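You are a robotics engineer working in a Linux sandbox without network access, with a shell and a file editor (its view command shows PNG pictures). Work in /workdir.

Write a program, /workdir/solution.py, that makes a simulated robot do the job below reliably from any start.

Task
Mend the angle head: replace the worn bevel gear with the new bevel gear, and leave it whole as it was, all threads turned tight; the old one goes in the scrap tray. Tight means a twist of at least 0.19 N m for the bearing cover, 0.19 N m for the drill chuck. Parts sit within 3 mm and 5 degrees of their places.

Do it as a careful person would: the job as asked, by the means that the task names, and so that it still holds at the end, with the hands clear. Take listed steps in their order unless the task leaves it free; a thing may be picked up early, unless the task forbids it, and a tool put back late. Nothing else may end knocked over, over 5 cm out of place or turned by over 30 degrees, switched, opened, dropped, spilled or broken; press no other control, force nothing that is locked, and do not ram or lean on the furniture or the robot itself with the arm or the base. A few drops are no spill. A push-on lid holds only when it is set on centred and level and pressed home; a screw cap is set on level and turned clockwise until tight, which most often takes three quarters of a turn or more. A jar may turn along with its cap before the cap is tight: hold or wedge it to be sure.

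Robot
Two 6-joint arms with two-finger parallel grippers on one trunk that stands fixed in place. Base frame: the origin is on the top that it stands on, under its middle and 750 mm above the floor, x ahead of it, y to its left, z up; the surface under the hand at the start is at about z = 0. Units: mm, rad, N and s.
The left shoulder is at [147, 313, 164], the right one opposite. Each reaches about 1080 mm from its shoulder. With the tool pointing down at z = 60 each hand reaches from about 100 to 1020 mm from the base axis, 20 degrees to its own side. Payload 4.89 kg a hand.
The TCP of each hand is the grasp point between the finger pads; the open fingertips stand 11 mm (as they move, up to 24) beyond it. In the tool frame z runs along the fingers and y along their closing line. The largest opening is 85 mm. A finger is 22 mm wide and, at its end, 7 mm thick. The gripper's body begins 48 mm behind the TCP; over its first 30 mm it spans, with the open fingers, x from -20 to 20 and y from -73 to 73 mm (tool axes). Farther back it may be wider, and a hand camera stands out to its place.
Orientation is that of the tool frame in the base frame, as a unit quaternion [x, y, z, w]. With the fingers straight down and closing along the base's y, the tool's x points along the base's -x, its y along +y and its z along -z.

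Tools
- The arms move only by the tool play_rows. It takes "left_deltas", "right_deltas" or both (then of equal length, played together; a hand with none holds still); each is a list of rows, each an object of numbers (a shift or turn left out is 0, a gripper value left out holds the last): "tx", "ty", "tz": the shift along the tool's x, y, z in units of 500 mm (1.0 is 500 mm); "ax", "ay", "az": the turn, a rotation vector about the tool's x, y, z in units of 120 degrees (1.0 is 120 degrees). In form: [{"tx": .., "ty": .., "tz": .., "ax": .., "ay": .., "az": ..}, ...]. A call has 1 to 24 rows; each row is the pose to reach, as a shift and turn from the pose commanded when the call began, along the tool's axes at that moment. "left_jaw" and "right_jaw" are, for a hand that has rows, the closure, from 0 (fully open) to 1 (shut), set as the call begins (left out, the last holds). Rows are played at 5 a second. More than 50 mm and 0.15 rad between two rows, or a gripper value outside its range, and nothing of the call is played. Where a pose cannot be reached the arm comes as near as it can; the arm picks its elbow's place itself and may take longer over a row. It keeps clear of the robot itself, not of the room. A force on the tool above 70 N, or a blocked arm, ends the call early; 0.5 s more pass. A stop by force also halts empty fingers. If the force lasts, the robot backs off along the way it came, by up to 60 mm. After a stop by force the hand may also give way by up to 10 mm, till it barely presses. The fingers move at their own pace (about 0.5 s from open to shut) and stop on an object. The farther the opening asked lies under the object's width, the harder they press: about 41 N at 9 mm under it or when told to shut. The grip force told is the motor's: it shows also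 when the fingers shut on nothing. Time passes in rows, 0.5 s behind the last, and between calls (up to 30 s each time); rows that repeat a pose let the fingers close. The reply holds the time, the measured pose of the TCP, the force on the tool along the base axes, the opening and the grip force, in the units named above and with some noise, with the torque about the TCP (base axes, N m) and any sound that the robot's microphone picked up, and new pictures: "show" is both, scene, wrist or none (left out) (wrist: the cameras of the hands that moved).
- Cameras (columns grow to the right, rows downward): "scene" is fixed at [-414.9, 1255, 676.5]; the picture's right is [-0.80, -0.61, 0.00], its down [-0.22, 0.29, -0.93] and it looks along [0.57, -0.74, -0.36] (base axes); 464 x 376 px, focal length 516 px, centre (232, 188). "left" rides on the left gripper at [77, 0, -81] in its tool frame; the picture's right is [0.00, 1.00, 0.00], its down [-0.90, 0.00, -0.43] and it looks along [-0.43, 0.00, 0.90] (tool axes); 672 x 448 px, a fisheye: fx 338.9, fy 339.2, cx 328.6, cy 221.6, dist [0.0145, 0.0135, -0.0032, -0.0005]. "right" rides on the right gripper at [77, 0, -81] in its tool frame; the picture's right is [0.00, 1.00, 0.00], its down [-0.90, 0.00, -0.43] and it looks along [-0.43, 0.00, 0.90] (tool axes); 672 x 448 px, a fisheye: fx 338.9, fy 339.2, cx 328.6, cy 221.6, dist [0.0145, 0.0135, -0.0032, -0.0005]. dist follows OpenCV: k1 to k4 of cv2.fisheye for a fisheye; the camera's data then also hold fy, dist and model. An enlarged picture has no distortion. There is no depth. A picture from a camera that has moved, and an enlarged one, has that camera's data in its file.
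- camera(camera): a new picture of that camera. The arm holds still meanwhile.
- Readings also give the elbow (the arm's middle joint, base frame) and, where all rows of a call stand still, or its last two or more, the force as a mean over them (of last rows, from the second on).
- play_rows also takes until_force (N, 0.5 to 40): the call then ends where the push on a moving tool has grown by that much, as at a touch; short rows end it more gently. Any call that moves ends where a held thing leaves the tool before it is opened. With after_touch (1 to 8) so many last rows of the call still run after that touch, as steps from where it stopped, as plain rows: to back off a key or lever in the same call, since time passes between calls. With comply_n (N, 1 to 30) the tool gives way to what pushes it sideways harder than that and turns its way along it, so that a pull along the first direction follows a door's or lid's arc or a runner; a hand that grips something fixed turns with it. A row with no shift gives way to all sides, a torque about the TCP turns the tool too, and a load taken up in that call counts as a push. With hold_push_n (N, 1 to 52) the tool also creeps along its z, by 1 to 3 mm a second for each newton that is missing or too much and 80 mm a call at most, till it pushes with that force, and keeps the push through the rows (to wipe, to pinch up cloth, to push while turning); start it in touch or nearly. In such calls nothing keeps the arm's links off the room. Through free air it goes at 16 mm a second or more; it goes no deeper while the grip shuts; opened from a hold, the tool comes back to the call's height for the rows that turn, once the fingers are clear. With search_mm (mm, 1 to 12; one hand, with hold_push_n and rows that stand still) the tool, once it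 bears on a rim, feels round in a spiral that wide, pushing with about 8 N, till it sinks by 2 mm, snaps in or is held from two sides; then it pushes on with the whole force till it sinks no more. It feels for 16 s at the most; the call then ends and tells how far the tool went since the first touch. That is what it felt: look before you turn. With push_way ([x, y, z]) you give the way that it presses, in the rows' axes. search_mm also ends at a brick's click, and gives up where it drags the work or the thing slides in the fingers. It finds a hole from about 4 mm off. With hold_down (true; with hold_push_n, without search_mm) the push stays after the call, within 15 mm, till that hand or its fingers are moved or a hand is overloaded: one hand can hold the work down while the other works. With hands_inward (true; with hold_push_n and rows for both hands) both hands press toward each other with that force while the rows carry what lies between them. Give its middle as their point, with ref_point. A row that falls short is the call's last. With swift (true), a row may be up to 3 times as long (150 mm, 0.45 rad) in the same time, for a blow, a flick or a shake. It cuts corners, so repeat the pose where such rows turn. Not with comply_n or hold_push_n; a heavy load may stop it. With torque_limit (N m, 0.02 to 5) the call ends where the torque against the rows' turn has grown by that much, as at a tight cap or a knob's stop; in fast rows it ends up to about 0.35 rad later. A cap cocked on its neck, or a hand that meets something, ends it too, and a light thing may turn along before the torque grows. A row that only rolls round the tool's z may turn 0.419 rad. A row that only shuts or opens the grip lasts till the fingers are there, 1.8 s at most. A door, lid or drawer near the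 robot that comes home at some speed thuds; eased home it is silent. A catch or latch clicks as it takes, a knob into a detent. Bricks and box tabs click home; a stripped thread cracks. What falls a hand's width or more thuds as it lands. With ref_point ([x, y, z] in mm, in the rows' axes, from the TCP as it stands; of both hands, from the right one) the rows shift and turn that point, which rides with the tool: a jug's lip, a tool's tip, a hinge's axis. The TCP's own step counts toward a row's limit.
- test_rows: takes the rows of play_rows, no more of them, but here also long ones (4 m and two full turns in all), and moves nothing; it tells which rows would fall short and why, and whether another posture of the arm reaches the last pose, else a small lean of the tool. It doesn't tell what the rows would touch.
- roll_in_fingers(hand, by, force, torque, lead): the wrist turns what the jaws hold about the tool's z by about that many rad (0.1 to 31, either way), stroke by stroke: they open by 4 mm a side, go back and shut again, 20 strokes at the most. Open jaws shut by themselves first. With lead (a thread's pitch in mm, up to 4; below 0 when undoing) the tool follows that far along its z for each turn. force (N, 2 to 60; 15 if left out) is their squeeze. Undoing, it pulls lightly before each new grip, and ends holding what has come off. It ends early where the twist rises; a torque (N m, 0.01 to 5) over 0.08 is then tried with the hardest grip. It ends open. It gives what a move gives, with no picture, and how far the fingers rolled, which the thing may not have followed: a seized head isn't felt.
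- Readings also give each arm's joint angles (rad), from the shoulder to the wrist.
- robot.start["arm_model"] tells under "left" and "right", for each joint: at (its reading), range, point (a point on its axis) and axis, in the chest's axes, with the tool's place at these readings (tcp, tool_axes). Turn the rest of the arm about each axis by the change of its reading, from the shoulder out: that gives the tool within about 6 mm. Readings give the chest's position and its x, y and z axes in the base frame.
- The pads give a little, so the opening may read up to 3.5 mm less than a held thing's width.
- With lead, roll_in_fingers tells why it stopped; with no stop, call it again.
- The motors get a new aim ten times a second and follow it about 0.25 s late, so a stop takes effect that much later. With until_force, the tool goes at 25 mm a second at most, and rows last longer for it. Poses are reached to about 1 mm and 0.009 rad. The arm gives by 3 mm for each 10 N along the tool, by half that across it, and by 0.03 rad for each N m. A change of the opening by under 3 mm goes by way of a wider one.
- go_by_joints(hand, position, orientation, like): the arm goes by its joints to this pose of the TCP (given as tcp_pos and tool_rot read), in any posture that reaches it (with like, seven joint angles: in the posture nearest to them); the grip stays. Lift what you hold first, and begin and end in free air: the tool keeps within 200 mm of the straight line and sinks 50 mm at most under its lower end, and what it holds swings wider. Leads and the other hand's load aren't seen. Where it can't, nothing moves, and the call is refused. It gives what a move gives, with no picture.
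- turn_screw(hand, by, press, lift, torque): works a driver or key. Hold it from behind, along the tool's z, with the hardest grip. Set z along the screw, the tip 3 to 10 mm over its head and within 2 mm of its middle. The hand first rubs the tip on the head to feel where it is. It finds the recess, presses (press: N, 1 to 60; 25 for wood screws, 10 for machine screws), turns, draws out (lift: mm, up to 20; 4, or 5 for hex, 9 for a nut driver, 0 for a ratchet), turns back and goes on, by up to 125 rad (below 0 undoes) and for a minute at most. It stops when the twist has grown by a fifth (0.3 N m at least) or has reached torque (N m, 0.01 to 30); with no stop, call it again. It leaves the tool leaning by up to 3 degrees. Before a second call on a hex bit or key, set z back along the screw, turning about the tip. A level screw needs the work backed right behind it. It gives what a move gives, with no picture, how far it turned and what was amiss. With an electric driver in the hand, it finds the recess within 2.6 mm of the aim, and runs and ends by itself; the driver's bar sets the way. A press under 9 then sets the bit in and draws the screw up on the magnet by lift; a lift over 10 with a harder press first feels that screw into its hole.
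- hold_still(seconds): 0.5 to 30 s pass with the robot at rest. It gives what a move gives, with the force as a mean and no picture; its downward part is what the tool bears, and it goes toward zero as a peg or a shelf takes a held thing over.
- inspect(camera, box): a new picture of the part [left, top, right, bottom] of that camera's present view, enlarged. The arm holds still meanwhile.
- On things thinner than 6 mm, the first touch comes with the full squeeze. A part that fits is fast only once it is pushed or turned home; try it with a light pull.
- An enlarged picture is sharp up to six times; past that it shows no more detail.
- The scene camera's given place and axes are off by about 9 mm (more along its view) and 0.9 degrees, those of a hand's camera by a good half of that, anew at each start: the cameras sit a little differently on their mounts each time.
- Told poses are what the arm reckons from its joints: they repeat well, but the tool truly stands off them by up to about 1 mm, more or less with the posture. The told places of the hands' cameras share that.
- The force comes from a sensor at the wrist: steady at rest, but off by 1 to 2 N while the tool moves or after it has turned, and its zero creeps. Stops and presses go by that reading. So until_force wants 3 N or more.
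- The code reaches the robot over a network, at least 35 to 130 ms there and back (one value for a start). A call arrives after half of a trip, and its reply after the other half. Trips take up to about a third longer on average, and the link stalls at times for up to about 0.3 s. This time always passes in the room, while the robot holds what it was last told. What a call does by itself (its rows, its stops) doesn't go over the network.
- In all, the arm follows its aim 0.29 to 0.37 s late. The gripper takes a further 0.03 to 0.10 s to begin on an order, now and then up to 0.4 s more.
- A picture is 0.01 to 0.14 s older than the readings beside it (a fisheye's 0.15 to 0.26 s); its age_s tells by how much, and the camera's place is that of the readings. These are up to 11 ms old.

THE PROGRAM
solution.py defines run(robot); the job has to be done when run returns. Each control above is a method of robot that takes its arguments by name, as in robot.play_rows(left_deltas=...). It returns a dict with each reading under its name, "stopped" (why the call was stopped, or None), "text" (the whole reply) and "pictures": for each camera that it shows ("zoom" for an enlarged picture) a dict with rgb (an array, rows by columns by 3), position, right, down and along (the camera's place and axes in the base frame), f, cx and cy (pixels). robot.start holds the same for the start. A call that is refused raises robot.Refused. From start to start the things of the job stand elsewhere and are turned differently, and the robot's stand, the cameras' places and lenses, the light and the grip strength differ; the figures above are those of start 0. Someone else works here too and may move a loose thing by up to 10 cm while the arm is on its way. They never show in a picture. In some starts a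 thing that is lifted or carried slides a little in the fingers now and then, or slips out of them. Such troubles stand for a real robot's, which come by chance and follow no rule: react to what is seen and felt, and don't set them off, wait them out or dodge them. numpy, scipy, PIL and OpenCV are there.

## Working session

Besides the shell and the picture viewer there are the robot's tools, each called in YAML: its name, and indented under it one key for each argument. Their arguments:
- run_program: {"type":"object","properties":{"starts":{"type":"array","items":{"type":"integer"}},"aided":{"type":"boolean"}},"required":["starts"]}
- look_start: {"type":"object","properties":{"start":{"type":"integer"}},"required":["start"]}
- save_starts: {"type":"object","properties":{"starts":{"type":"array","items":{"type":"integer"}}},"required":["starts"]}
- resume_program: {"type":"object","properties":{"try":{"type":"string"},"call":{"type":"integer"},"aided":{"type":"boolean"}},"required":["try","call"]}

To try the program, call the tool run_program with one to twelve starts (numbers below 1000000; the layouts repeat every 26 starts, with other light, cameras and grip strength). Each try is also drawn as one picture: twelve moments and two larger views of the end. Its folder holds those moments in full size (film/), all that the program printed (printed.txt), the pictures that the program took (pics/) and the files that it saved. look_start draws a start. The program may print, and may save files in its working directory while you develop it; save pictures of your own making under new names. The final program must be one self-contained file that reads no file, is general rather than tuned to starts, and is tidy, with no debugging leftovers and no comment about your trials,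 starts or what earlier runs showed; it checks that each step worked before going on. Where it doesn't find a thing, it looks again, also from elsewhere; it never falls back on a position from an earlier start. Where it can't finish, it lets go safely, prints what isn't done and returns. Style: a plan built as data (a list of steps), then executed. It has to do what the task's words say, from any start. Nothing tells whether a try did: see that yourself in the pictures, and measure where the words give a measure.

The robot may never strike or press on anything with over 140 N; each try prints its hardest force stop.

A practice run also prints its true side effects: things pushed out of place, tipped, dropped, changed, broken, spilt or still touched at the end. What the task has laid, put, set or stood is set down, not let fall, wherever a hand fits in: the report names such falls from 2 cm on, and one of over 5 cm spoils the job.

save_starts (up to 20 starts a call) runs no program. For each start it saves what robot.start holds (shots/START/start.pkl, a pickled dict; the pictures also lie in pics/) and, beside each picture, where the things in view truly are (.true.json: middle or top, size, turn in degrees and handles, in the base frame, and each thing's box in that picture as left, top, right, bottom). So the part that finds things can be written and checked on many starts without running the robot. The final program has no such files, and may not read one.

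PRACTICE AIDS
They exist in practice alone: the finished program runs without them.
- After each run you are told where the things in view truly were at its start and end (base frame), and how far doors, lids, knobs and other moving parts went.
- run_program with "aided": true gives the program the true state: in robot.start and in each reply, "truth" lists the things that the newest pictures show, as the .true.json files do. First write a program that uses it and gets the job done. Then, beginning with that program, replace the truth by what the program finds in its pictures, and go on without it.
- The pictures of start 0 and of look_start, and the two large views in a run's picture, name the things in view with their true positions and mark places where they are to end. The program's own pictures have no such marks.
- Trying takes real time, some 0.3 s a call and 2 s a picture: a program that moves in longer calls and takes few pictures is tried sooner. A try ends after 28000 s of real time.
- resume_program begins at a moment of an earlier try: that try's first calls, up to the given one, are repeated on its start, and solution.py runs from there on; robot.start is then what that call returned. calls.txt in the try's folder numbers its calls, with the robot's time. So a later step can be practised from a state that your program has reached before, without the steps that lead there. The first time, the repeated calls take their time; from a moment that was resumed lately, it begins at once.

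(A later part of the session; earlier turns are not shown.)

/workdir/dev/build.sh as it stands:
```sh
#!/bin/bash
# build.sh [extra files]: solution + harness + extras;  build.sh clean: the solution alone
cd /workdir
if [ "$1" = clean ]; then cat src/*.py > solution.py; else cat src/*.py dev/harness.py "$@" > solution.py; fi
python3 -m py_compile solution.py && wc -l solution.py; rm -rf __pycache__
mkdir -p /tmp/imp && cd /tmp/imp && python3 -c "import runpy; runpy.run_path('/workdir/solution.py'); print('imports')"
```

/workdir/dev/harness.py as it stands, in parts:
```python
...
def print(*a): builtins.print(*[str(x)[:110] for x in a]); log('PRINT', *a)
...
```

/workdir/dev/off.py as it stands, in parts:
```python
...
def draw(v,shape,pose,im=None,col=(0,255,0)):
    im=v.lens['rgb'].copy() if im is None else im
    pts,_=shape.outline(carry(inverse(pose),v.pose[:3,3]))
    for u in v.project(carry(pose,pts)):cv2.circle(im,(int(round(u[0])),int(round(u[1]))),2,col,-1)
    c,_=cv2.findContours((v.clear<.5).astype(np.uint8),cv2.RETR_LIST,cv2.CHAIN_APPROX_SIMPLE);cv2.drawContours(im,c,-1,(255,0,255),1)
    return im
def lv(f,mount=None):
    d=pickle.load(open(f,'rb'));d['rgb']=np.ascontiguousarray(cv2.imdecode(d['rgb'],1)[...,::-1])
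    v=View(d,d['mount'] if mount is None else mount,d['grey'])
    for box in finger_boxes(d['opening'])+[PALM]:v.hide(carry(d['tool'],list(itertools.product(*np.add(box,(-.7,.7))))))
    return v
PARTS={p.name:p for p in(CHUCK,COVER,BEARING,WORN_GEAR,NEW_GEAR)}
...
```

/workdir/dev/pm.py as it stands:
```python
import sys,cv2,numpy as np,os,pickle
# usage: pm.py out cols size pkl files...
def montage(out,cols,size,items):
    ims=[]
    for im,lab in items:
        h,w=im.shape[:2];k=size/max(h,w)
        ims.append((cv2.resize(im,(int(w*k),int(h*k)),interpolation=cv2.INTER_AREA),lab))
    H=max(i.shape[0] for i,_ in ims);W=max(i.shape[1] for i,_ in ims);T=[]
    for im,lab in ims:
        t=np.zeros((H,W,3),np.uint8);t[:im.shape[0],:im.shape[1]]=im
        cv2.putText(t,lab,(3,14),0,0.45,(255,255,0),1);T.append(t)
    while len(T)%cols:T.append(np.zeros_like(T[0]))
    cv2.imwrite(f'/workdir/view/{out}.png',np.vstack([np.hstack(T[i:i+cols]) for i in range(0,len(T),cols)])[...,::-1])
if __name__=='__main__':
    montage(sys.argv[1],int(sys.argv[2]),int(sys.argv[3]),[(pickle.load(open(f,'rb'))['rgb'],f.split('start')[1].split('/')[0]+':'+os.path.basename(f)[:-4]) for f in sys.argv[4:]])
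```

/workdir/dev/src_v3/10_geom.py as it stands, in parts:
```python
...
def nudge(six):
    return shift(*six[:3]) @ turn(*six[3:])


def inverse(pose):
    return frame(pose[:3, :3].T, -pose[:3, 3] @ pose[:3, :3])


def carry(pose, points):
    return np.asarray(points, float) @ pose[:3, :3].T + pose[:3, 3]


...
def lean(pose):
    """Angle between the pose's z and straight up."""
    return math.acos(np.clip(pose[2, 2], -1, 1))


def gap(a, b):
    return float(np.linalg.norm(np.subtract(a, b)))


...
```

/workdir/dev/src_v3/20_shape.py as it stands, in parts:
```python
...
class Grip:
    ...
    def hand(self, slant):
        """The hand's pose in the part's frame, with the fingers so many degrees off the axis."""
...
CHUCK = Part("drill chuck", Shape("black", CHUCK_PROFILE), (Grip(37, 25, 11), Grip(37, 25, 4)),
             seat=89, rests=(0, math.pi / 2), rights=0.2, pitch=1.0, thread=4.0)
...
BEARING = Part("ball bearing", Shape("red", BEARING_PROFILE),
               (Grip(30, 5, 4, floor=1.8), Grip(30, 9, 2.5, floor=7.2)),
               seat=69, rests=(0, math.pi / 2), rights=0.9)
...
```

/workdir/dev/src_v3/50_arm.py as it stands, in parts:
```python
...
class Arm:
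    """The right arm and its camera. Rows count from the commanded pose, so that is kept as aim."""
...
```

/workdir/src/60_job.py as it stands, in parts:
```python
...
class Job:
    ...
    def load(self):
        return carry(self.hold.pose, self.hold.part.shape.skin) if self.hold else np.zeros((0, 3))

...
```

View /workdir/runs/034_start555/film.png

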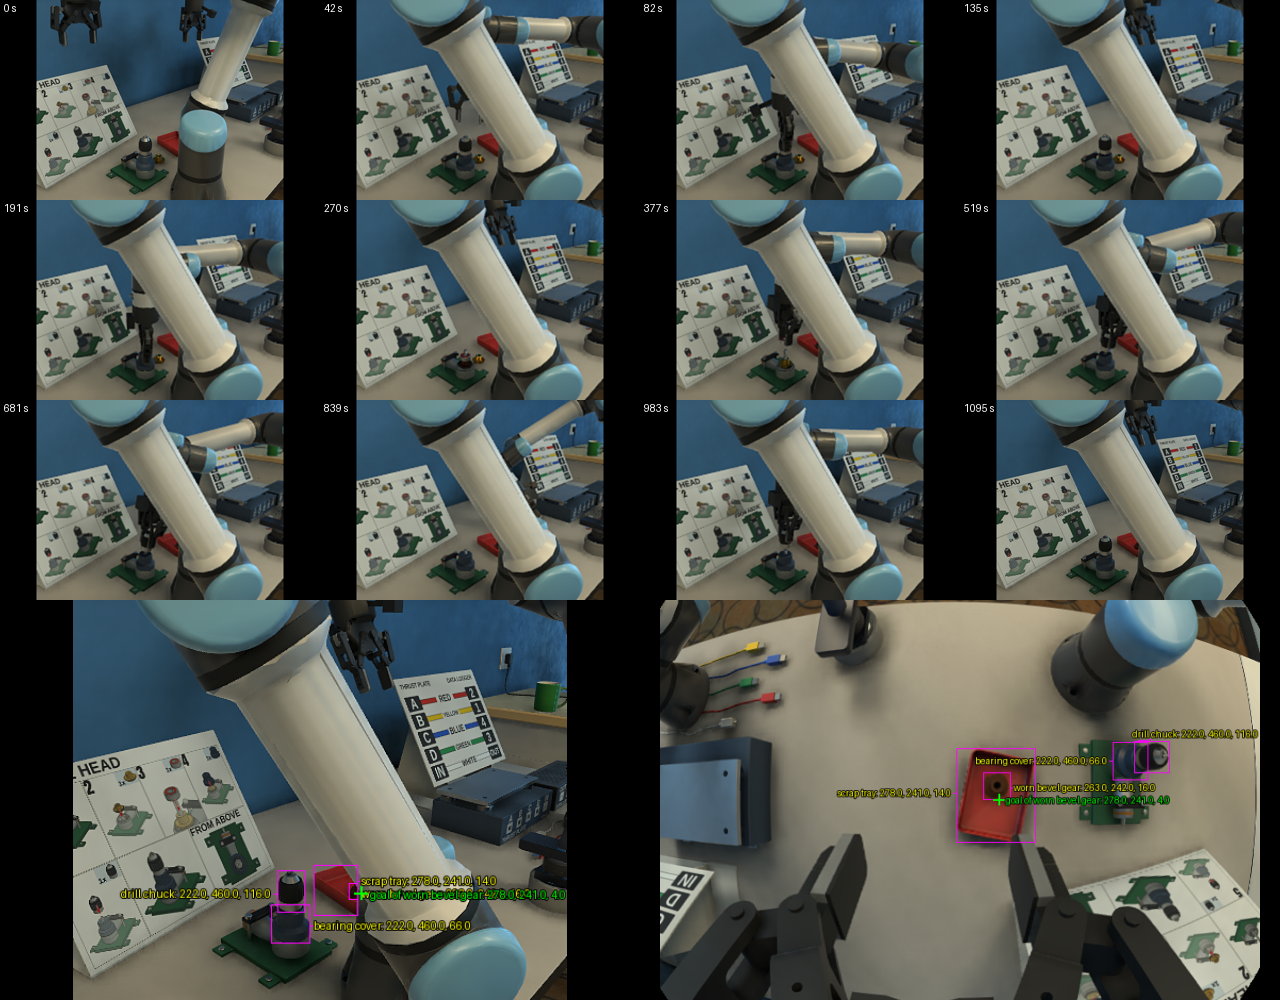

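```bash
cd /workdir && cat > /tmp/m.py <<'E'
import sys; sys.path.insert(0,'/workdir/dev')
from off import *
fs=[f for f in sorted(glob.glob('runs/034_start555/pics/*_zoom.png')) if int(os.path.basename(f)[:3])>365]
print(len(fs))
montage('a',10,190,[(cv2.imread(f)[...,::-1].copy(),os.path.basename(f)[:3]) for f in fs[:80]])
E
python3 /tmp/m.py
```

```text
73
```

View /workdir/view/a.png

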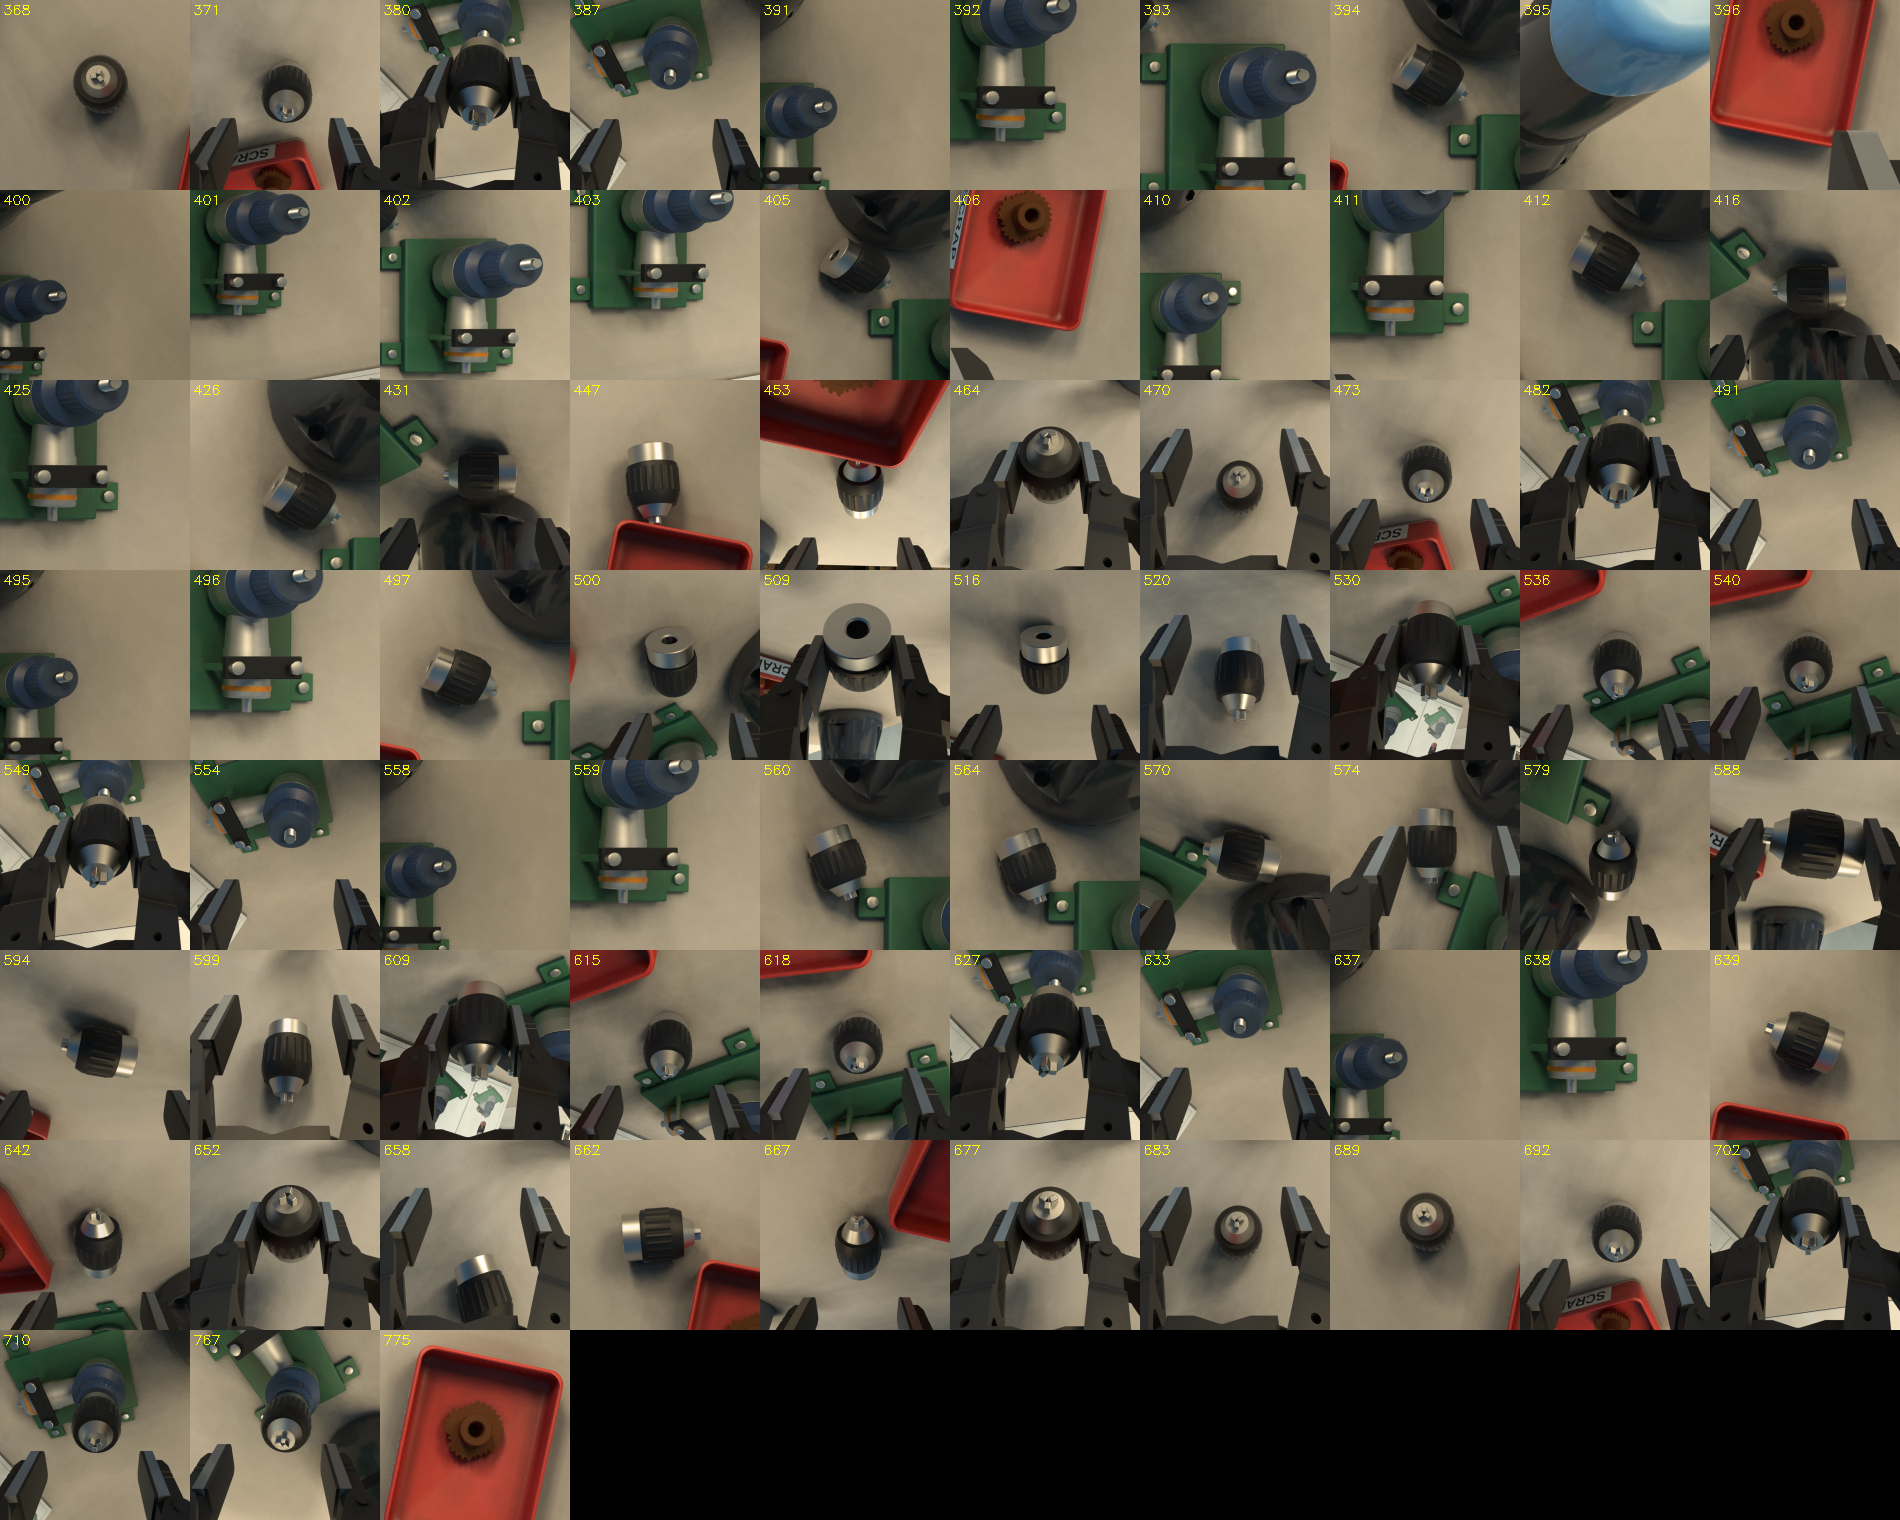

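```bash
cd /workdir && dev/build.sh; cat dev/x_short.py
```

```text
1810 solution.py
imports
ATTEMPTS = 2
def run(robot):
    job = Job(robot)
    for step in PLAN[:4] + PLAN[-1:]:
        attempt(job, step)
```

run_program:
  starts: [555]
  aided: true

```text
start 555: the program ran to its end; ended at 770 s after 496 calls; force stops 0; side effects: none; picture: runs/035_start555/film.png
truly, at the start (base frame, mm): new bevel gear middle [259.0, 362.0, 12.0], turned 55.0 degrees; bearing cover middle [222.0, 460.0, 66.0], turned -90.0 degrees; drill chuck middle [222.0, 460.0, 116.0], turned -90.0 degrees; head scrap top [278.0, 240.0, 4.0], turned -11.0 degrees; leaflet middle [514.0, 499.0, 133.0], turned -80.0 degrees; scrap tray middle [278.0, 240.0, 14.0], turned -11.0 degrees
truly, at the end (base frame, mm): new bevel gear middle [222.0, 460.0, 58.0], turned 90.0 degrees; bearing cover middle [222.0, 460.0, 66.0], turned -36.0 degrees; drill chuck middle [222.0, 460.0, 116.0], turned 131.0 degrees; worn bevel gear middle [273.0, 239.0, 16.0], turned -136.0 degrees; head scrap top [278.0, 240.0, 4.0], turned -11.0 degrees; scrap tray middle [278.0, 240.0, 14.0], turned -11.0 degrees
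Setback in 'have the worn bevel gear in the scrap tray': stopped in row 8 (right hand): the held thing left th
The bearing cover is tight at 0.31 N m.
The drill chuck is tight at 0.35 N m.
Done: the new gear is in, the head is closed tight and the worn gear is in the tray.
```

```bash
cd /workdir && grep -A22 "STEP put the drill chuck" runs/035_start555/moves.txt | cut -c1-220; grep -E "calib|undone|tight" runs/035_start555/log.txt; cat > dev/x_peek.py <<'E'
def run(robot):
    s = robot.start
    builtins.print({k: v for k, v in s.items() if k.startswith('right') or k in ('t', 'stopped')})
    arm = Arm.__new__(Arm)
    r = robot.camera(camera='right')
    for t in r.get('truth') or []: builtins.print(t)
    robot.inspect(camera='right', box=[200, 130, 460, 390])
    r = robot.camera(camera='scene')
    for t in r['truth']:
        if 'chuck' in t['name']:
            builtins.print(t)
    robot.inspect(camera='scene', box=[160, 230, 260, 330])
E
dev/build.sh dev/x_peek.py
```

```text
540.0 c343 STEP put the drill chuck on the spindle
543.4 c345 12 [261.8 336.2 239.3] hd-1.65 tl0.18 F [2.1, 0.1, -3.0] T [-0.01, 0.35, 0.08] w 60.5 0.1 
546.5 c346 12 [300.9 212.4 344.9] hd-2.72 tl0.38 F [6.0, -0.1, -7.0] T [0.0, 1.14, 0.18] w 60.5 0.0 
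548.1 c347 4 [313.8 171.1 380.4] hd-3.13 tl0.44 F [6.1, -0.1, -8.8] T [-0.02, 1.31, 0.21] w 60.5 0.1 
548.1 c349 measure v54 drill chuck far loc 0.96 [182.3 129.6  27.4] ln0 hd0 TRUE [182.0, 130.0, 28.0] ln0 0.1s
548.1 c349 hold 37 55 [181.8 128.7  36.5] hd-2.11 tl0.09 -> [222.4 459.9 120.4] ln0 hd-61 [222.1 458.9 129.5] hd-1.83 tl0.09 0.1s
551.8 c351 12 [182.2 127.9  87.2] hd-2.11 tl0.09 F [3.0, -0.5, -4.1] T [0.11, 0.42, 0.14] w 55.2 0.1 
551.8 c352 measure v55 drill chuck  loc 0.99 [181.6 129.9  27.4] ln0 hd0 TRUE [182.0, 130.0, 28.0] ln0 0.1s
551.8 c352 hold 37 55 [181.1 129.   36.5] hd-2.09 tl0.09 -> [222.4 459.9 120.4] ln0 hd-61 [222.1 458.9 129.5] hd-1.83 tl0.09 0.1s
553.2 c354 1 [181.1 129.3  87.2] hd-2.09 tl0.09 F [2.9, -0.3, -4.5] T [0.09, 0.39, 0.13] w 55.2 0.1 
556.3 c355 12 [181.6 129.1  36.3] hd-2.09 tl0.09 F [-0.3, 0.3, 0.1] T [-0.05, -0.05, 0.0] w 55.2 0.0 
557.5 c356 1 [181.5 129.1  36.4] hd-2.09 tl0.09 F [-1.1, -0.3, 0.8] T [0.02, -0.03, -0.01] w 36.3 38.5 
559.0 c357 4 [181.3 128.8  43.6] hd-2.09 tl0.09 F [0.2, 0.0, -2.7] T [0.01, 0.02, -0.01] w 36.3 38.7 
560.4 c358 3 [181.3 129.   81.6] hd-2.09 tl0.09 F [-0.4, -0.2, -2.7] T [0.03, -0.06, -0.01] w 36.3 39.2 
564.3 c360 15 [222.1 458.2 156.7] hd-1.83 tl0.09 F [-0.5, 0.1, -1.3] T [-0.03, -0.08, -0.03] w 36.3 39.2 
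564.3 c361 inhand v56 drill chuck 0.91 [ -3.5   0.5 -12.9] [ -0.1 -11.6  -0. ] [225.1 467.8 134.1] ln11 hd73 TRUE [222.0, 459.0, 148.0] ln1
566.2 c362 3 [217.9 446.6 154.1] hd-1.83 tl0.29 F [-0.2, 0.4, -1.8] T [-0.04, 0.0, -0.02] w 36.3 38.8 
567.3 c363 2 [217.9 446.7 153.5] hd-1.83 tl0.29 F [-0.7, 0.2, -1.5] T [-0.03, -0.08, -0.04] w 36.3 39.6 
568.5 c364 2 [218.9 446.  153.8] hd-1.83 tl0.29 F [-0.9, 0.5, -1.5] T [-0.08, -0.1, -0.06] w 36.3 38.5 
569.6 c365 2 [218.2 445.4 153.2] hd-1.83 tl0.28 F [-0.9, 0.5, -1.7] T [-0.07, -0.1, -0.05] w 36.3 39.3 
572.0 c366 8 [218.1 446.1 137.8] hd-1.83 tl0.28 F [0.0, -0.7, -1.4] T [0.06, 0.01, 0.0] w 36.3 38.9 
573.3 c367 2 [218.1 446.1 137.7] hd-1.83 tl0.28 F [-0.1, -0.3, 0.2] T [0.02, -0.02, 0.0] w 55.7 0.1 
574.6 c368 3 [218.1 446.1 179.8] hd-1.83 tl0.28 F [-0.1, -0.5, -0.8] T [0.09, -0.02, 0.0] w 55.7 0.1 
32.7 c26 calib [6.6 3.4 2.3] [-0.3  0.1 -0.2] axis [222.  460.2  89. ] guess [219. 447.] 0.74 TRUE [222.0, 460.0, 116.0] ln0
130.0 c76 undone [222.4 459.9] range -2.24 0.96 rate 0.41 TRUE [222.0, 460.0, 120.0] ln0
237.7 c135 undone [222.4 459.8] range -2.24 0.96 rate 0.41 TRUE [222.0, 460.0, 70.0] ln0
456.7 c295 STEP screw the bearing cover tight
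538.6 c341 tight 0.31 [222.4 459.9] h 45.0 TRUE [222.0, 460.0, 66.0] ln0
540.0 c343 PRINT The bearing cover is tight at 0.31 N m.
668.1 c431 STEP screw the drill chuck tight
756.6 c485 tight 0.35 [222.3 459.9] h 89.0 TRUE [222.0, 460.0, 116.0] ln0
758.3 c487 PRINT The drill chuck is tight at 0.35 N m.
769.7 c496 PRINT Done: the new gear is in, the head is closed tight and the worn gear is in the tray.
1822 solution.py
imports
```

resume_program:
  try: "034_start555"
  call: 340
  aided: true

```text
start 555: the program ran to its end; ended at 520 s after 4 calls; force stops 0; side effects: head chuck is still touched; picture: runs/036_start555/film.png
truly, at the start (base frame, mm): new bevel gear middle [259.0, 362.0, 12.0], turned 55.0 degrees; bearing cover middle [222.0, 460.0, 66.0], turned -90.0 degrees; drill chuck middle [222.0, 460.0, 116.0], turned -90.0 degrees; head scrap top [278.0, 240.0, 4.0], turned -11.0 degrees; leaflet middle [514.0, 499.0, 133.0], turned -80.0 degrees; scrap tray middle [278.0, 240.0, 14.0], turned -11.0 degrees
truly, at the end (base frame, mm): new bevel gear middle [222.0, 460.0, 58.0], turned 60.0 degrees; bearing cover middle [222.0, 460.0, 66.0], turned -73.0 degrees; drill chuck middle [219.0, 453.0, 126.0], turned -65.0 degrees; worn bevel gear middle [263.0, 242.0, 16.0], turned -105.0 degrees; head scrap top [278.0, 240.0, 4.0], turned -11.0 degrees; scrap tray middle [278.0, 240.0, 14.0], turned -11.0 degrees; leaflet middle [514.0, 499.0, 133.0], turned -80.0 degrees
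{'stopped': None, 't': 519.5, 'right_tcp_pos': [218.8, 450.7, 134.6], 'right_tool_rot': [-0.604, 0.79, 0.068, 0.087], 'right_force': [0.3, 0.1, -0.8], 'right_ft_torque': [-0.06, 0.04, 0.03], 'right_width': 36.7, 'right_grip_force': 38.8, 'right_joint angles': [1.234, 0.92, 0.0, 0.836, 1.979, 1.553, -0.07], 'right_elbow': [164.9, -98.1, 421.1], "right joints allow a turn about the tool's z of": [3.142, -2.967]}
{'name': 'new bevel gear', 'centre': [222.0, 460.0, 58.0], 'size': [41.0, 41.0, 23.0], 'yaw': 60.0, 'tilt': 0, 'foot_top_z': [46.0, 69.0]}
{'name': 'bearing cover', 'centre': [222.0, 460.0, 66.0], 'size': [56.0, 56.0, 41.0], 'yaw': -73.0, 'tilt': 0, 'foot_top_z': [45.0, 86.0]}
{'name': 'drill chuck', 'centre': [219.0, 453.0, 126.0], 'size': [37.0, 37.0, 55.0], 'yaw': -65.0, 'tilt': 8, 'foot_top_z': [96.0, 157.0]}
{'name': 'worn bevel gear', 'centre': [263.0, 242.0, 16.0], 'size': [41.0, 41.0, 23.0], 'yaw': -105.0, 'tilt': 0, 'foot_top_z': [4.0, 27.0]}
{'name': 'head scrap', 'top': [278.0, 240.0, 4.0], 'size': [124.0, 94.0], 'yaw': -11.0}
{'name': 'scrap tray', 'centre': [278.0, 240.0, 14.0], 'size': [130.0, 100.0, 28.0], 'yaw': -11.0, 'tilt': 0, 'foot_top_z': [0.0, 28.0]}
{'name': 'leaflet', 'centre': [514.0, 499.0, 133.0], 'size': [420.0, 193.0, 265.0], 'yaw': -80.0, 'tilt': 0, 'foot_top_z': [0.0, 265.0]}
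{'name': 'drill chuck', 'centre': [219.0, 453.0, 126.0], 'size': [37.0, 37.0, 55.0], 'yaw': -65.0, 'tilt': 8, 'foot_top_z': [96.0, 157.0]}
```

```bash
cd /workdir && cat > /tmp/ih.py <<'E'
import glob,re,numpy as np,collections,os
rows=[]
for f in sorted(glob.glob('runs/0[2-3]*/log.txt')):
    for l in open(f):
        m=re.search(r'inhand v(\d+) (.*?) (\d\.\d\d) \[(.*?)\] \[(.*?)\] \[(.*?)\] ln(\d+) hd(-?\d+) TRUE (\[.*?\]) ln(\d+)',l)
        if m:
            a=lambda s:np.array(s.split(),float)
            rows.append((os.path.dirname(f),int(m[1]),m[2],float(m[3]),a(m[4]),a(m[5]),a(m[6]),int(m[7]),np.array(eval(m[9])),int(m[10])))
print(len(rows), sum(os.path.exists('%s/v%03d.pkl'%r[:2]) for r in rows))
for n in sorted({r[2] for r in rows}):
    R=[r for r in rows if r[2]==n]
    e=np.array([np.linalg.norm(r[6]-r[8]) for r in R]);t=np.array([abs(r[7]-r[9]) for r in R])
    print(n,len(R),'err pct',np.percentile(e,[50,90,97,100]).round(1),'tilt',np.percentile(t,[50,90,97,100]),'score',np.percentile([r[3] for r in R],[3,10,50]))
    for r,x,y in zip(R,e,t):
        if x>3.5 or y>4:print('   ',r[0][5:],r[1],r[3],r[4],r[5],'fit',r[6],r[7],'true',r[8],r[9])
E
python3 /tmp/ih.py
```

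```text
495 495
ball bearing 90 err pct [ 1.   1.7  4.6 10.1] tilt [  0.   174.   179.33 180.  ] score [0.4712 1.     1.    ]
    020_start310 38 0.91 [-7.6  0.6  0.5] [ 0.  -1.1  0. ] fit [302.9  61.   26.5] 91 true [303.  60.  34.] 90
    020_start318 35 0.23 [-9.9 -0.2  0.3] [0.  0.8 0. ] fit [300.7 167.5  26.2] 89 true [300. 167.  35.] 90
    020_start320 35 0.79 [-9.6 -0.6 -0.5] [0.2 0.1 0. ] fit [320.4 180.8  24.9] 90 true [320. 181.  35.] 90
    021_start323 59 1.0 [ 0.6 -0.5 -0.2] [ 0.  -0.1 -0. ] fit [221.4 460.  125.6] 3 true [222. 460. 125.] 177
    023_start266 68 1.0 [-3.9  1.1 -1.4] [-0.1 17.4 -0. ] fit [306.2 142.1  24.8] 17 true [305. 144.  23.] 23
    024_start262 74 1.0 [-0.9  0.1  0.2] [-0.   1.2 -0. ] fit [219.6 195.5  26. ] 1 true [219. 196.  26.] 180
    024_start269 39 1.0 [0.2 0.4 0.2] [-0.1 -0.1 -0. ] fit [309.6  18.2  27.2] 0 true [309.  18.  27.] 180
    024_start270 53 1.0 [-0.1  0.8  0.7] [-0.1  0.2 -0. ] fit [348.2 126.6  26.7] 1 true [348. 127.  26.] 180
    025_start335 68 1.0 [-1.1  0.4 -1.6] [-0.   0.2  0. ] fit [140.2 221.9  30.4] 23 true [139. 223.  31.] 157
    025_start335 71 1.0 [ 0.1 -0.  -0.3] [0.  0.3 0. ] fit [223.4 460.2 126.1] 4 true [223. 461. 126.] 177
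    033_start364 160 1.0 [-0.4 -0.6  0.2] [ 0.  -0.1  0. ] fit [219.7 460.7 126.6] 3 true [221. 460. 126.] 177
    033_start366 56 1.0 [-0.5 -0.1  0.4] [-0.  -0.1 -0. ] fit [222.5 461.6 126.4] 3 true [222. 461. 126.] 177
    033_start367 26 1.0 [0.5 0.3 0. ] [-0.1  0.1  0. ] fit [399.6 150.3  25.4] 0 true [399. 150.  25.] 180
    033_start367 49 1.0 [0.5 0.4 0.7] [ 0.  -0.3 -0. ] fit [222.5 459.8 126.2] 3 true [222. 460. 125.] 177
    033_start373 33 1.0 [-1.7 -0.3 -1.8] [ 0.1 -0.8 -0. ] fit [146.8 265.6  24.2] 1 true [147. 267.  24.] 179
    033_start373 55 1.0 [ 0.1 -0.2  0.5] [ 0.  -0.4  0. ] fit [222.4 460.5 127.2] 3 true [223. 461. 127.] 177
    033_start386 56 1.0 [ 0.6 -0.   0.3] [-0.   0.2  0. ] fit [221.9 359.8 126.7] 0 true [222. 358. 127.] 180
bearing cover 124 err pct [ 1.1  2.5  5.1 12.7] tilt [ 1.    2.    9.31 17.  ] score [0.5476 0.92   0.98  ]
    020_start314 23 0.12 [ 1.  -0.1  9.2] [ -0.1 -13.6  -0. ] fit [163.2 265.4  65.1] 83 true [166. 271.  62.] 97
    020_start315 23 0.56 [13.7  0.4 -7.8] [  0.1 -16.9   0. ] fit [311.7 237.3  54.7] 81 true [303. 243.  62.] 98
    023_start264 53 0.05 [ 1.8 -0.1 -2.3] [ 0.1 -8.3  0. ] fit [272.8 146.2  71.5] 31 true [272. 146.  73.] 22
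    024_start260 37 0.69 [-4.2 -1.8  1.9] [-0.1  0.2  0. ] fit [280.6 206.7  69.4] 26 true [279. 211.  69.] 26
    025_start334 23 0.61 [-4.1 -0.7  3.2] [-0.  14.8  0. ] fit [296.2  19.3  59.1] 92 true [294.  17.  58.] 107
    025_start334 26 0.92 [-4.4 -1.1 -0.6] [-0.1 -3.6 -0. ] fit [287.8  18.2  60.1] 15 true [294.  18.  61.] 12
    025_start338 32 0.98 [3.5 0.  2.4] [-0. -1.  0.] fit [145.  228.2  54.2] 105 true [144. 228.  58.] 106
    033_start368 129 0.52 [ 2.6  0.2 -0.6] [ 0.  -9.6  0. ] fit [288.6 138.1  44.9] 10 true [287. 136.  46.] 0
    033_start372 22 0.08 [-9.3  1.2  0.9] [-0.1 -3.1 -0. ] fit [321.9  22.4  70.7] 26 true [312.  24.  72.] 24
drill chuck 152 err pct [ 1.2  2.9 18.5 26.8] tilt [ 0.    2.   12.94 15.  ] score [0.7759 0.86   0.92  ]
    020_start316 11 0.34 [-3.2  0.3 12.1] [-0.1 14.9  0. ] fit [255.2 315.7  70.2] 105 true [254. 342.  75.] 90
    021_start325 98 0.69 [-5.9  0.1  0.2] [ 0.1 14.8 -0. ] fit [270.8 158.9  65.8] 105 true [268. 158.  65.] 97
    021_start330 13 0.84 [ -5.1  -0.7 -15.4] [ -0.  -11.8  -0. ] fit [262.2 341.9  56.8] 12 true [258. 333.  72.] 0
    023_start261 101 0.72 [-6.9  0.5 -1.4] [-0.   3.2  0. ] fit [302.4 154.3  70.9] 3 true [302. 151.  72.] 0
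    024_start260 21 1.0 [ 2.8  0.5 -1.5] [-0. -2.  0.] fit [103.8 212.7  63.8] 92 true [106. 213.  61.] 90
    025_start335 85 0.92 [-1.4  0.5 -8.3] [-0.1 -6.5 -0. ] fit [224.3 463.3 139.5] 7 true [222. 458. 147.] 0
    031_start347 16 0.89 [ -3.7  -0.6 -16.2] [ -0.  -13.9  -0. ] fit [190.5 143.5  55.4] 14 true [186. 134.  72.] 0
    031_start354 78 0.95 [ 0.4  0.1 -2.9] [ 0.  -0.8  0. ] fit [214.1   7.6  70.2] 91 true [216.   9.  67.] 89
    033_start372 13 0.85 [ -3.6   0.2 -14.3] [ -0.1 -15.   -0. ] fit [318.4 186.1  57.2] 15 true [313. 177.  73.] 0
    033_start373 13 0.88 [ -3.6  -0.1 -17.2] [  0.1 -14.7   0. ] fit [191.7 145.   53.7] 15 true [187. 136.  72.] 0
    035_start555 13 0.88 [ -4.2   0.9 -15.9] [ -0.1 -14.2  -0. ] fit [193.1 143.7  56.1] 14 true [187. 134.  74.] 0
    035_start555 56 0.91 [ -3.5   0.5 -12.9] [ -0.1 -11.6  -0. ] fit [225.1 467.8 134.1] 11 true [222. 459. 148.] 1
    035_start555 63 0.93 [1.7 0.9 0.7] [ -0.  -11.3  -0. ] fit [239.7  19.2  69.3] 101 true [240.  18.  72.] 90
new bevel gear 70 err pct [  1.3   4.    4.9 216.9] tilt [  1.     4.1    8.79 174.  ] score [0.9107 0.94   0.99  ]
    020_start314 60 0.99 [ 2.  -0.5 -0.1] [-0.  -4.7 -0. ] fit [241.1 234.6  43.3] 102 true [240. 235.  40.] 97
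    020_start315 59 0.97 [3.2 0.4 3.3] [-0.1 -8.7 -0. ] fit [117.1 169.2  43. ] 106 true [117. 170.  41.] 101
    020_start316 63 0.97 [ 4.9  0.1 -4. ] [-0.  -2.7 -0. ] fit [293.4 102.3  36.9] 95 true [290.  99.  38.] 95
    020_start318 60 0.93 [ 0.9 -0.2  0.5] [-0.  -9.7 -0. ] fit [255.4  45.6  41.5] 107 true [255.  45.  39.] 98
    021_start325 38 0.96 [-0.3  0.6  4.7] [ 0.  -2.6  0. ] fit [243.7  17.6  32.9] 128 true [240.  18.  35.] 55
    021_start328 46 0.97 [-0.8 -0.7 -3.6] [0.  0.7 0. ] fit [286.3  -6.6  34.2] 35 true [284.  -9.  32.] 34
    023_start264 26 0.94 [-1.8  0.5 -2.6] [-0.  -1.5 -0. ] fit [250.5 328.7  29.7] 2 true [249. 327.  34.] 2
    025_start335 48 0.92 [ 0.   0.3 -3.9] [0.  0.4 0. ] fit [221.9 459.5 127.8] 0 true [221. 460. 132.] 0
    025_start343 46 0.94 [ 4.4 -0.6 -0.2] [ 0.  -4.6  0. ] fit [297.3  61.7  37.8] 64 true [297.  65.  40.] 69
    025_start344 48 0.94 [3.1 0.3 1.1] [0.  5.9 0. ] fit [163.1 145.6  34.2] 131 true [162. 147.  38.] 125
    033_start367 44 0.97 [-0.7 -0.1  0.2] [ 0. -1.  0.] fit [222.7 460.3 130.7] 1 true [213. 279.  12.] 0
    033_start368 308 0.0 [ 0.3 -0.1  0.4] [-0.   0.5  0. ] fit [240.2  -6.   32.1] 175 true [238.  -7.  55.] 1
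worn bevel gear 59 err pct [  2.7   7.5  68.9 403.4] tilt [ 1.    5.2   7.26 77.  ] score [0.8174 0.848  0.9   ]
    020_start312 47 0.92 [ 2.1 -0.3 -3. ] [ 0.  -3.1  0. ] fit [109.9 156.7  43.8] 94 true [107. 160.  45.] 95
    020_start315 47 0.93 [ 2.  -0.2 -3.8] [ 0.  -1.2  0. ] fit [214.6 196.9  44.3] 96 true [212. 202.  45.] 97
    020_start317 47 0.87 [2.1 0.4 0.9] [-0.1 -6.4  0. ] fit [239.1  38.7  41.3] 104 true [239.  39.  41.] 97
    020_start318 47 0.92 [ 1.5 -0.2  0.1] [-0.  -7.4 -0. ] fit [171.   57.3  43. ] 105 true [172.  57.  43.] 97
    020_start319 47 0.98 [ 2.  -0.1  0.4] [ 0.  -6.3 -0. ] fit [305.1 131.8  40.4] 104 true [305. 131.  40.] 98
    020_start320 48 0.91 [ 2.5 -0.2 -4.8] [ 0.  -1.6  0. ] fit [296.1  99.   38.2] 95 true [289.  99.  40.] 97
    021_start323 38 0.9 [-2.3 -0.4 -2.6] [0.1 2.2 0. ] fit [165.1  86.   33. ] 2 true [165.  84.  36.] 0
    021_start324 42 0.88 [-6.  -0.3 -4.9] [ 0.   1.7 -0. ] fit [ 90.9 203.7  30.7] 2 true [ 90. 198.  37.] 0
    021_start328 33 0.89 [ 2.3 -0.8  5. ] [-0.   7.1  0. ] fit [235.4 208.1  30.3] 173 true [233. 204.  35.] 179
    021_start330 30 0.89 [-5.7 -0.7 -2.5] [ 0.   5.4 -0. ] fit [235.6 160.2  33.2] 5 true [234. 156.  37.] 0
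    021_start333 30 0.93 [-7.5 -0.6 -5.6] [ 0.   5.2 -0. ] fit [106.1 156.3  29.9] 5 true [107. 151.  36.] 1
    024_start270 63 0.93 [-0.   0.1  0.2] [ 0.  -0.7  0. ] fit [264.8 129.2  31.1] 1 true [222. 360.  58.] 0
    025_start336 48 0.91 [ 0.8 -0.2  5.3] [-0.  -1.1  0. ] fit [228.1 -55.4  31.9] 124 true [232. -58.  36.] 125
    025_start337 46 0.92 [-6.   0.3 -3.2] [0.  5.6 0. ] fit [224.3  60.6  33.5] 6 true [222.  57.  37.] 0
    025_start338 51 0.88 [-1.9 -0.3  4.2] [ 0.  -0.6  0. ] fit [224.1  57.4  35.8] 126 true [218.  57.  39.] 49
    025_start342 32 0.79 [-3.2  0.3 -2.7] [0.  1.6 0. ] fit [109.  245.4  33.1] 2 true [108. 243.  36.] 0
    025_start343 36 0.87 [ -6.5  -0.  -10.4] [ 0.   3.9 -0. ] fit [114.2 135.   24. ] 4 true [114. 129.  32.] 0
    031_start349 46 0.95 [-2.3 -0.2 -2.2] [ 0. -0.  0.] fit [164.3  86.1  33.4] 0 true [164.  84.  37.] 0
    031_start351 37 0.9 [-3.1 -0.3 -2. ] [ 0.   1.3 -0. ] fit [128.5 241.2  33.3] 1 true [127. 239.  36.] 0
    031_start356 42 0.92 [-1.9 -0.7 -1.4] [ 0.   0.4 -0. ] fit [234.8 157.2  35.2] 0 true [234. 155.  39.] 1
    033_start366 35 0.9 [-5.1  0.4 -2.9] [0.  4.1 0. ] fit [141.8 124.2  32.3] 4 true [140. 121.  36.] 0
    033_start367 32 0.91 [-4.9  0.  -3.6] [0.1 3.5 0. ] fit [224.8  57.5  30.7] 3 true [222. 460.  58.] 0
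    033_start370 32 0.89 [-3.4  0.3 -3. ] [ 0.   3.7 -0. ] fit [268.1 290.3  31.6] 4 true [267. 288.  34.] 0
    033_start373 39 0.91 [-5.9  0.1 -5. ] [ 0.   5.4 -0. ] fit [262.5 244.7  30.4] 5 true [261. 241.  35.] 0
    033_start386 38 0.92 [-4.4 -0.4 -6. ] [0. 1. 0.] fit [190.4 177.8  29.8] 1 true [189. 174.  33.] 0
    033_start388 34 0.9 [-7.8 -0.4 -8.3] [ 0.   3.9 -0. ] fit [104.4 117.9  27.6] 4 true [105. 111.  35.] 0
```

View /workdir/runs/035_start555/o056_hand.jpg

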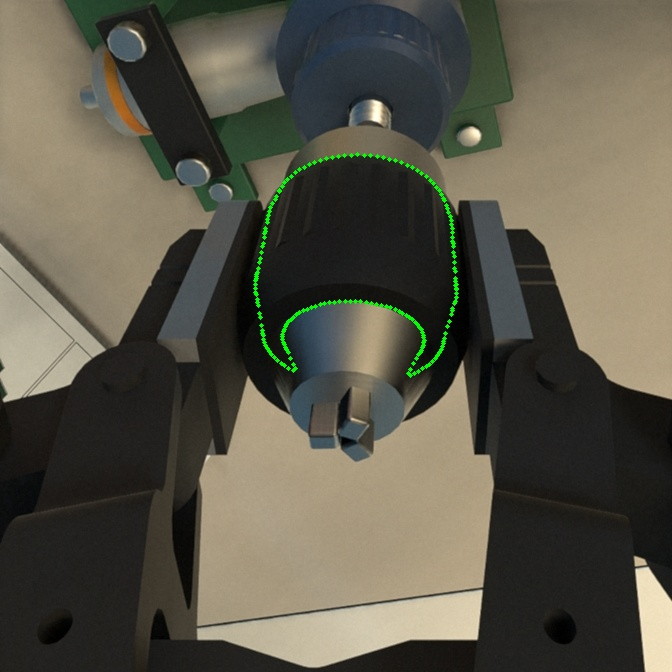

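```bash
cd /workdir && cat > dev/ihset.py <<'E'
"""the logged in-hand views: (file, part, expected pose, true centre, true tilt, over spindle)"""
import os; os.environ['OPENBLAS_NUM_THREADS']='1'
import sys,re; sys.path.insert(0,'/workdir/dev')
from off import *
def build():
    out=[]
    for f in sorted(glob.glob('/workdir/runs/0[2-9]*/log.txt')):
        for l in open(f):
            m=re.search(r'inhand v(\d+) (.*?) (-?\d\.\d\d) \[(.*?)\] \[(.*?)\] \[(.*?)\] ln(\d+) hd(-?\d+) TRUE (\[.*?\]) ln(\d+)',l)
            if not m:continue
            a=lambda s:np.array(s.split(),float)
            vf='%s/v%03d.pkl'%(os.path.dirname(f),int(m[1]));tool=pickle.load(open(vf,'rb'))['tool'];part=PARTS[m[2]];e=nudge(np.r_[a(m[4]),np.radians(a(m[5]))])
            c=[tool@inverse(g.hand(s)) for g in part.grips for s in g.slants]
            err=[gap(carry(x@e,part.shape.middle),a(m[6]))+abs(np.degrees(lean(x@e))-int(m[7]))/3 for x in c]
            if min(err)<.6 and gap(eval(m[9]),a(m[6]))<35:out.append((vf,part.name,c[np.argmin(err)],np.array(eval(m[9])),int(m[10])))
    pickle.dump(out,open('/tmp/ihset.pkl','wb'));return out
if __name__=='__main__':
    D=build();print(len(D))
    for vf,n,E,c,t in D:
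        p=PARTS[n];d=c-carry(E,p.shape.middle);dt=t-np.degrees(lean(E))
        if p is BEARING:dt=min(dt,180-t-np.degrees(lean(E)),key=abs)
        if np.linalg.norm(d)>3.2 or abs(dt)>5:print(vf[14:],n,'exp lean %.0f'%np.degrees(lean(E)),'z%.0f'%c[2],d.round(1),round(dt))
    S=[x for x in D if x[1]=='drill chuck' and lean(x[2])<.1]
    montage('a',5,370,[(draw(lv(x[0]),CHUCK.shape,x[2]),x[0][14:]) for x in S[-40::3]+S[-1:]])
E
python3 dev/ihset.py
```

```text
475
020_start310/v014.pkl drill chuck exp lean 90 z73 [-3.4  0.1 -0.9] 0
020_start316/v011.pkl drill chuck exp lean 90 z75 [-0.9 15.1  1. ] 0
020_start318/v060.pkl new bevel gear exp lean 98 z39 [-0.3 -0.3 -3.6] 0
021_start325/v038.pkl new bevel gear exp lean 125 z35 [-0.4 -0.2 -1.3] -70
021_start328/v046.pkl new bevel gear exp lean 34 z32 [-0.5 -0.4 -4.8] 0
021_start331/v046.pkl new bevel gear exp lean 35 z32 [ 0.1 -0.5 -3.2] -2
021_start331/v058.pkl ball bearing exp lean 0 z121 [ 0.8  0.5 -5.4] 0
021_start331/v067.pkl bearing cover exp lean 0 z136 [ 0.2  0.1 -4.4] 0
023_start261/v037.pkl drill chuck exp lean 0 z68 [ 1.   0.  -3.6] 3
023_start266/v068.pkl ball bearing exp lean 0 z23 [ 0.8  3.1 -3.5] 23
023_start266/v071.pkl ball bearing exp lean 0 z22 [ 1.   1.2 -4.5] 0
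023_start269/v051.pkl bearing cover exp lean 23 z77 [-2.2  0.4  2.9] 0
024_start261/v032.pkl drill chuck exp lean 0 z67 [ 1.1  1.9 -4.4] 1
025_start336/v052.pkl worn bevel gear exp lean 126 z39 [-1.   0.2 -0.8] -7
025_start338/v051.pkl worn bevel gear exp lean 125 z39 [-3.8 -0.1 -0.9] -76
031_start351/v022.pkl bearing cover exp lean 0 z40 [ 0.1 -0.7 -5.1] 0
031_start354/v078.pkl drill chuck exp lean 90 z67 [-0.6 -0.1 -3.2] -1
031_start354/v081.pkl drill chuck exp lean 0 z71 [ 1.3  2.1 -2.8] 2
031_start354/v084.pkl drill chuck exp lean 0 z143 [ 0.5  0.5 -4.8] 0
031_start355/v024.pkl bearing cover exp lean 0 z40 [-0.1 -0.8 -5.9] 1
033_start364/v149.pkl worn bevel gear exp lean 0 z28 [-0.3 -1.2 -7.3] 0
033_start365/v032.pkl worn bevel gear exp lean 0 z30 [ 0.9 -0.  -4.7] 0
033_start366/v065.pkl bearing cover exp lean 0 z132 [-0.4 -0.5 -8.5] 0
033_start368/v029.pkl worn bevel gear exp lean 0 z31 [-0.2 -0.9 -3.9] 1
033_start372/v027.pkl ball bearing exp lean 0 z23 [ 0.3 -1.1 -3.1] 0
033_start373/v033.pkl ball bearing exp lean 0 z24 [ 0.3  3.2 -2. ] 1
033_start386/v061.pkl bearing cover exp lean 0 z138 [ 0.  -2.6 -1.8] 0
035_start555/v050.pkl bearing cover exp lean 0 z137 [ 0.  -0.4 -3.9] 2
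```

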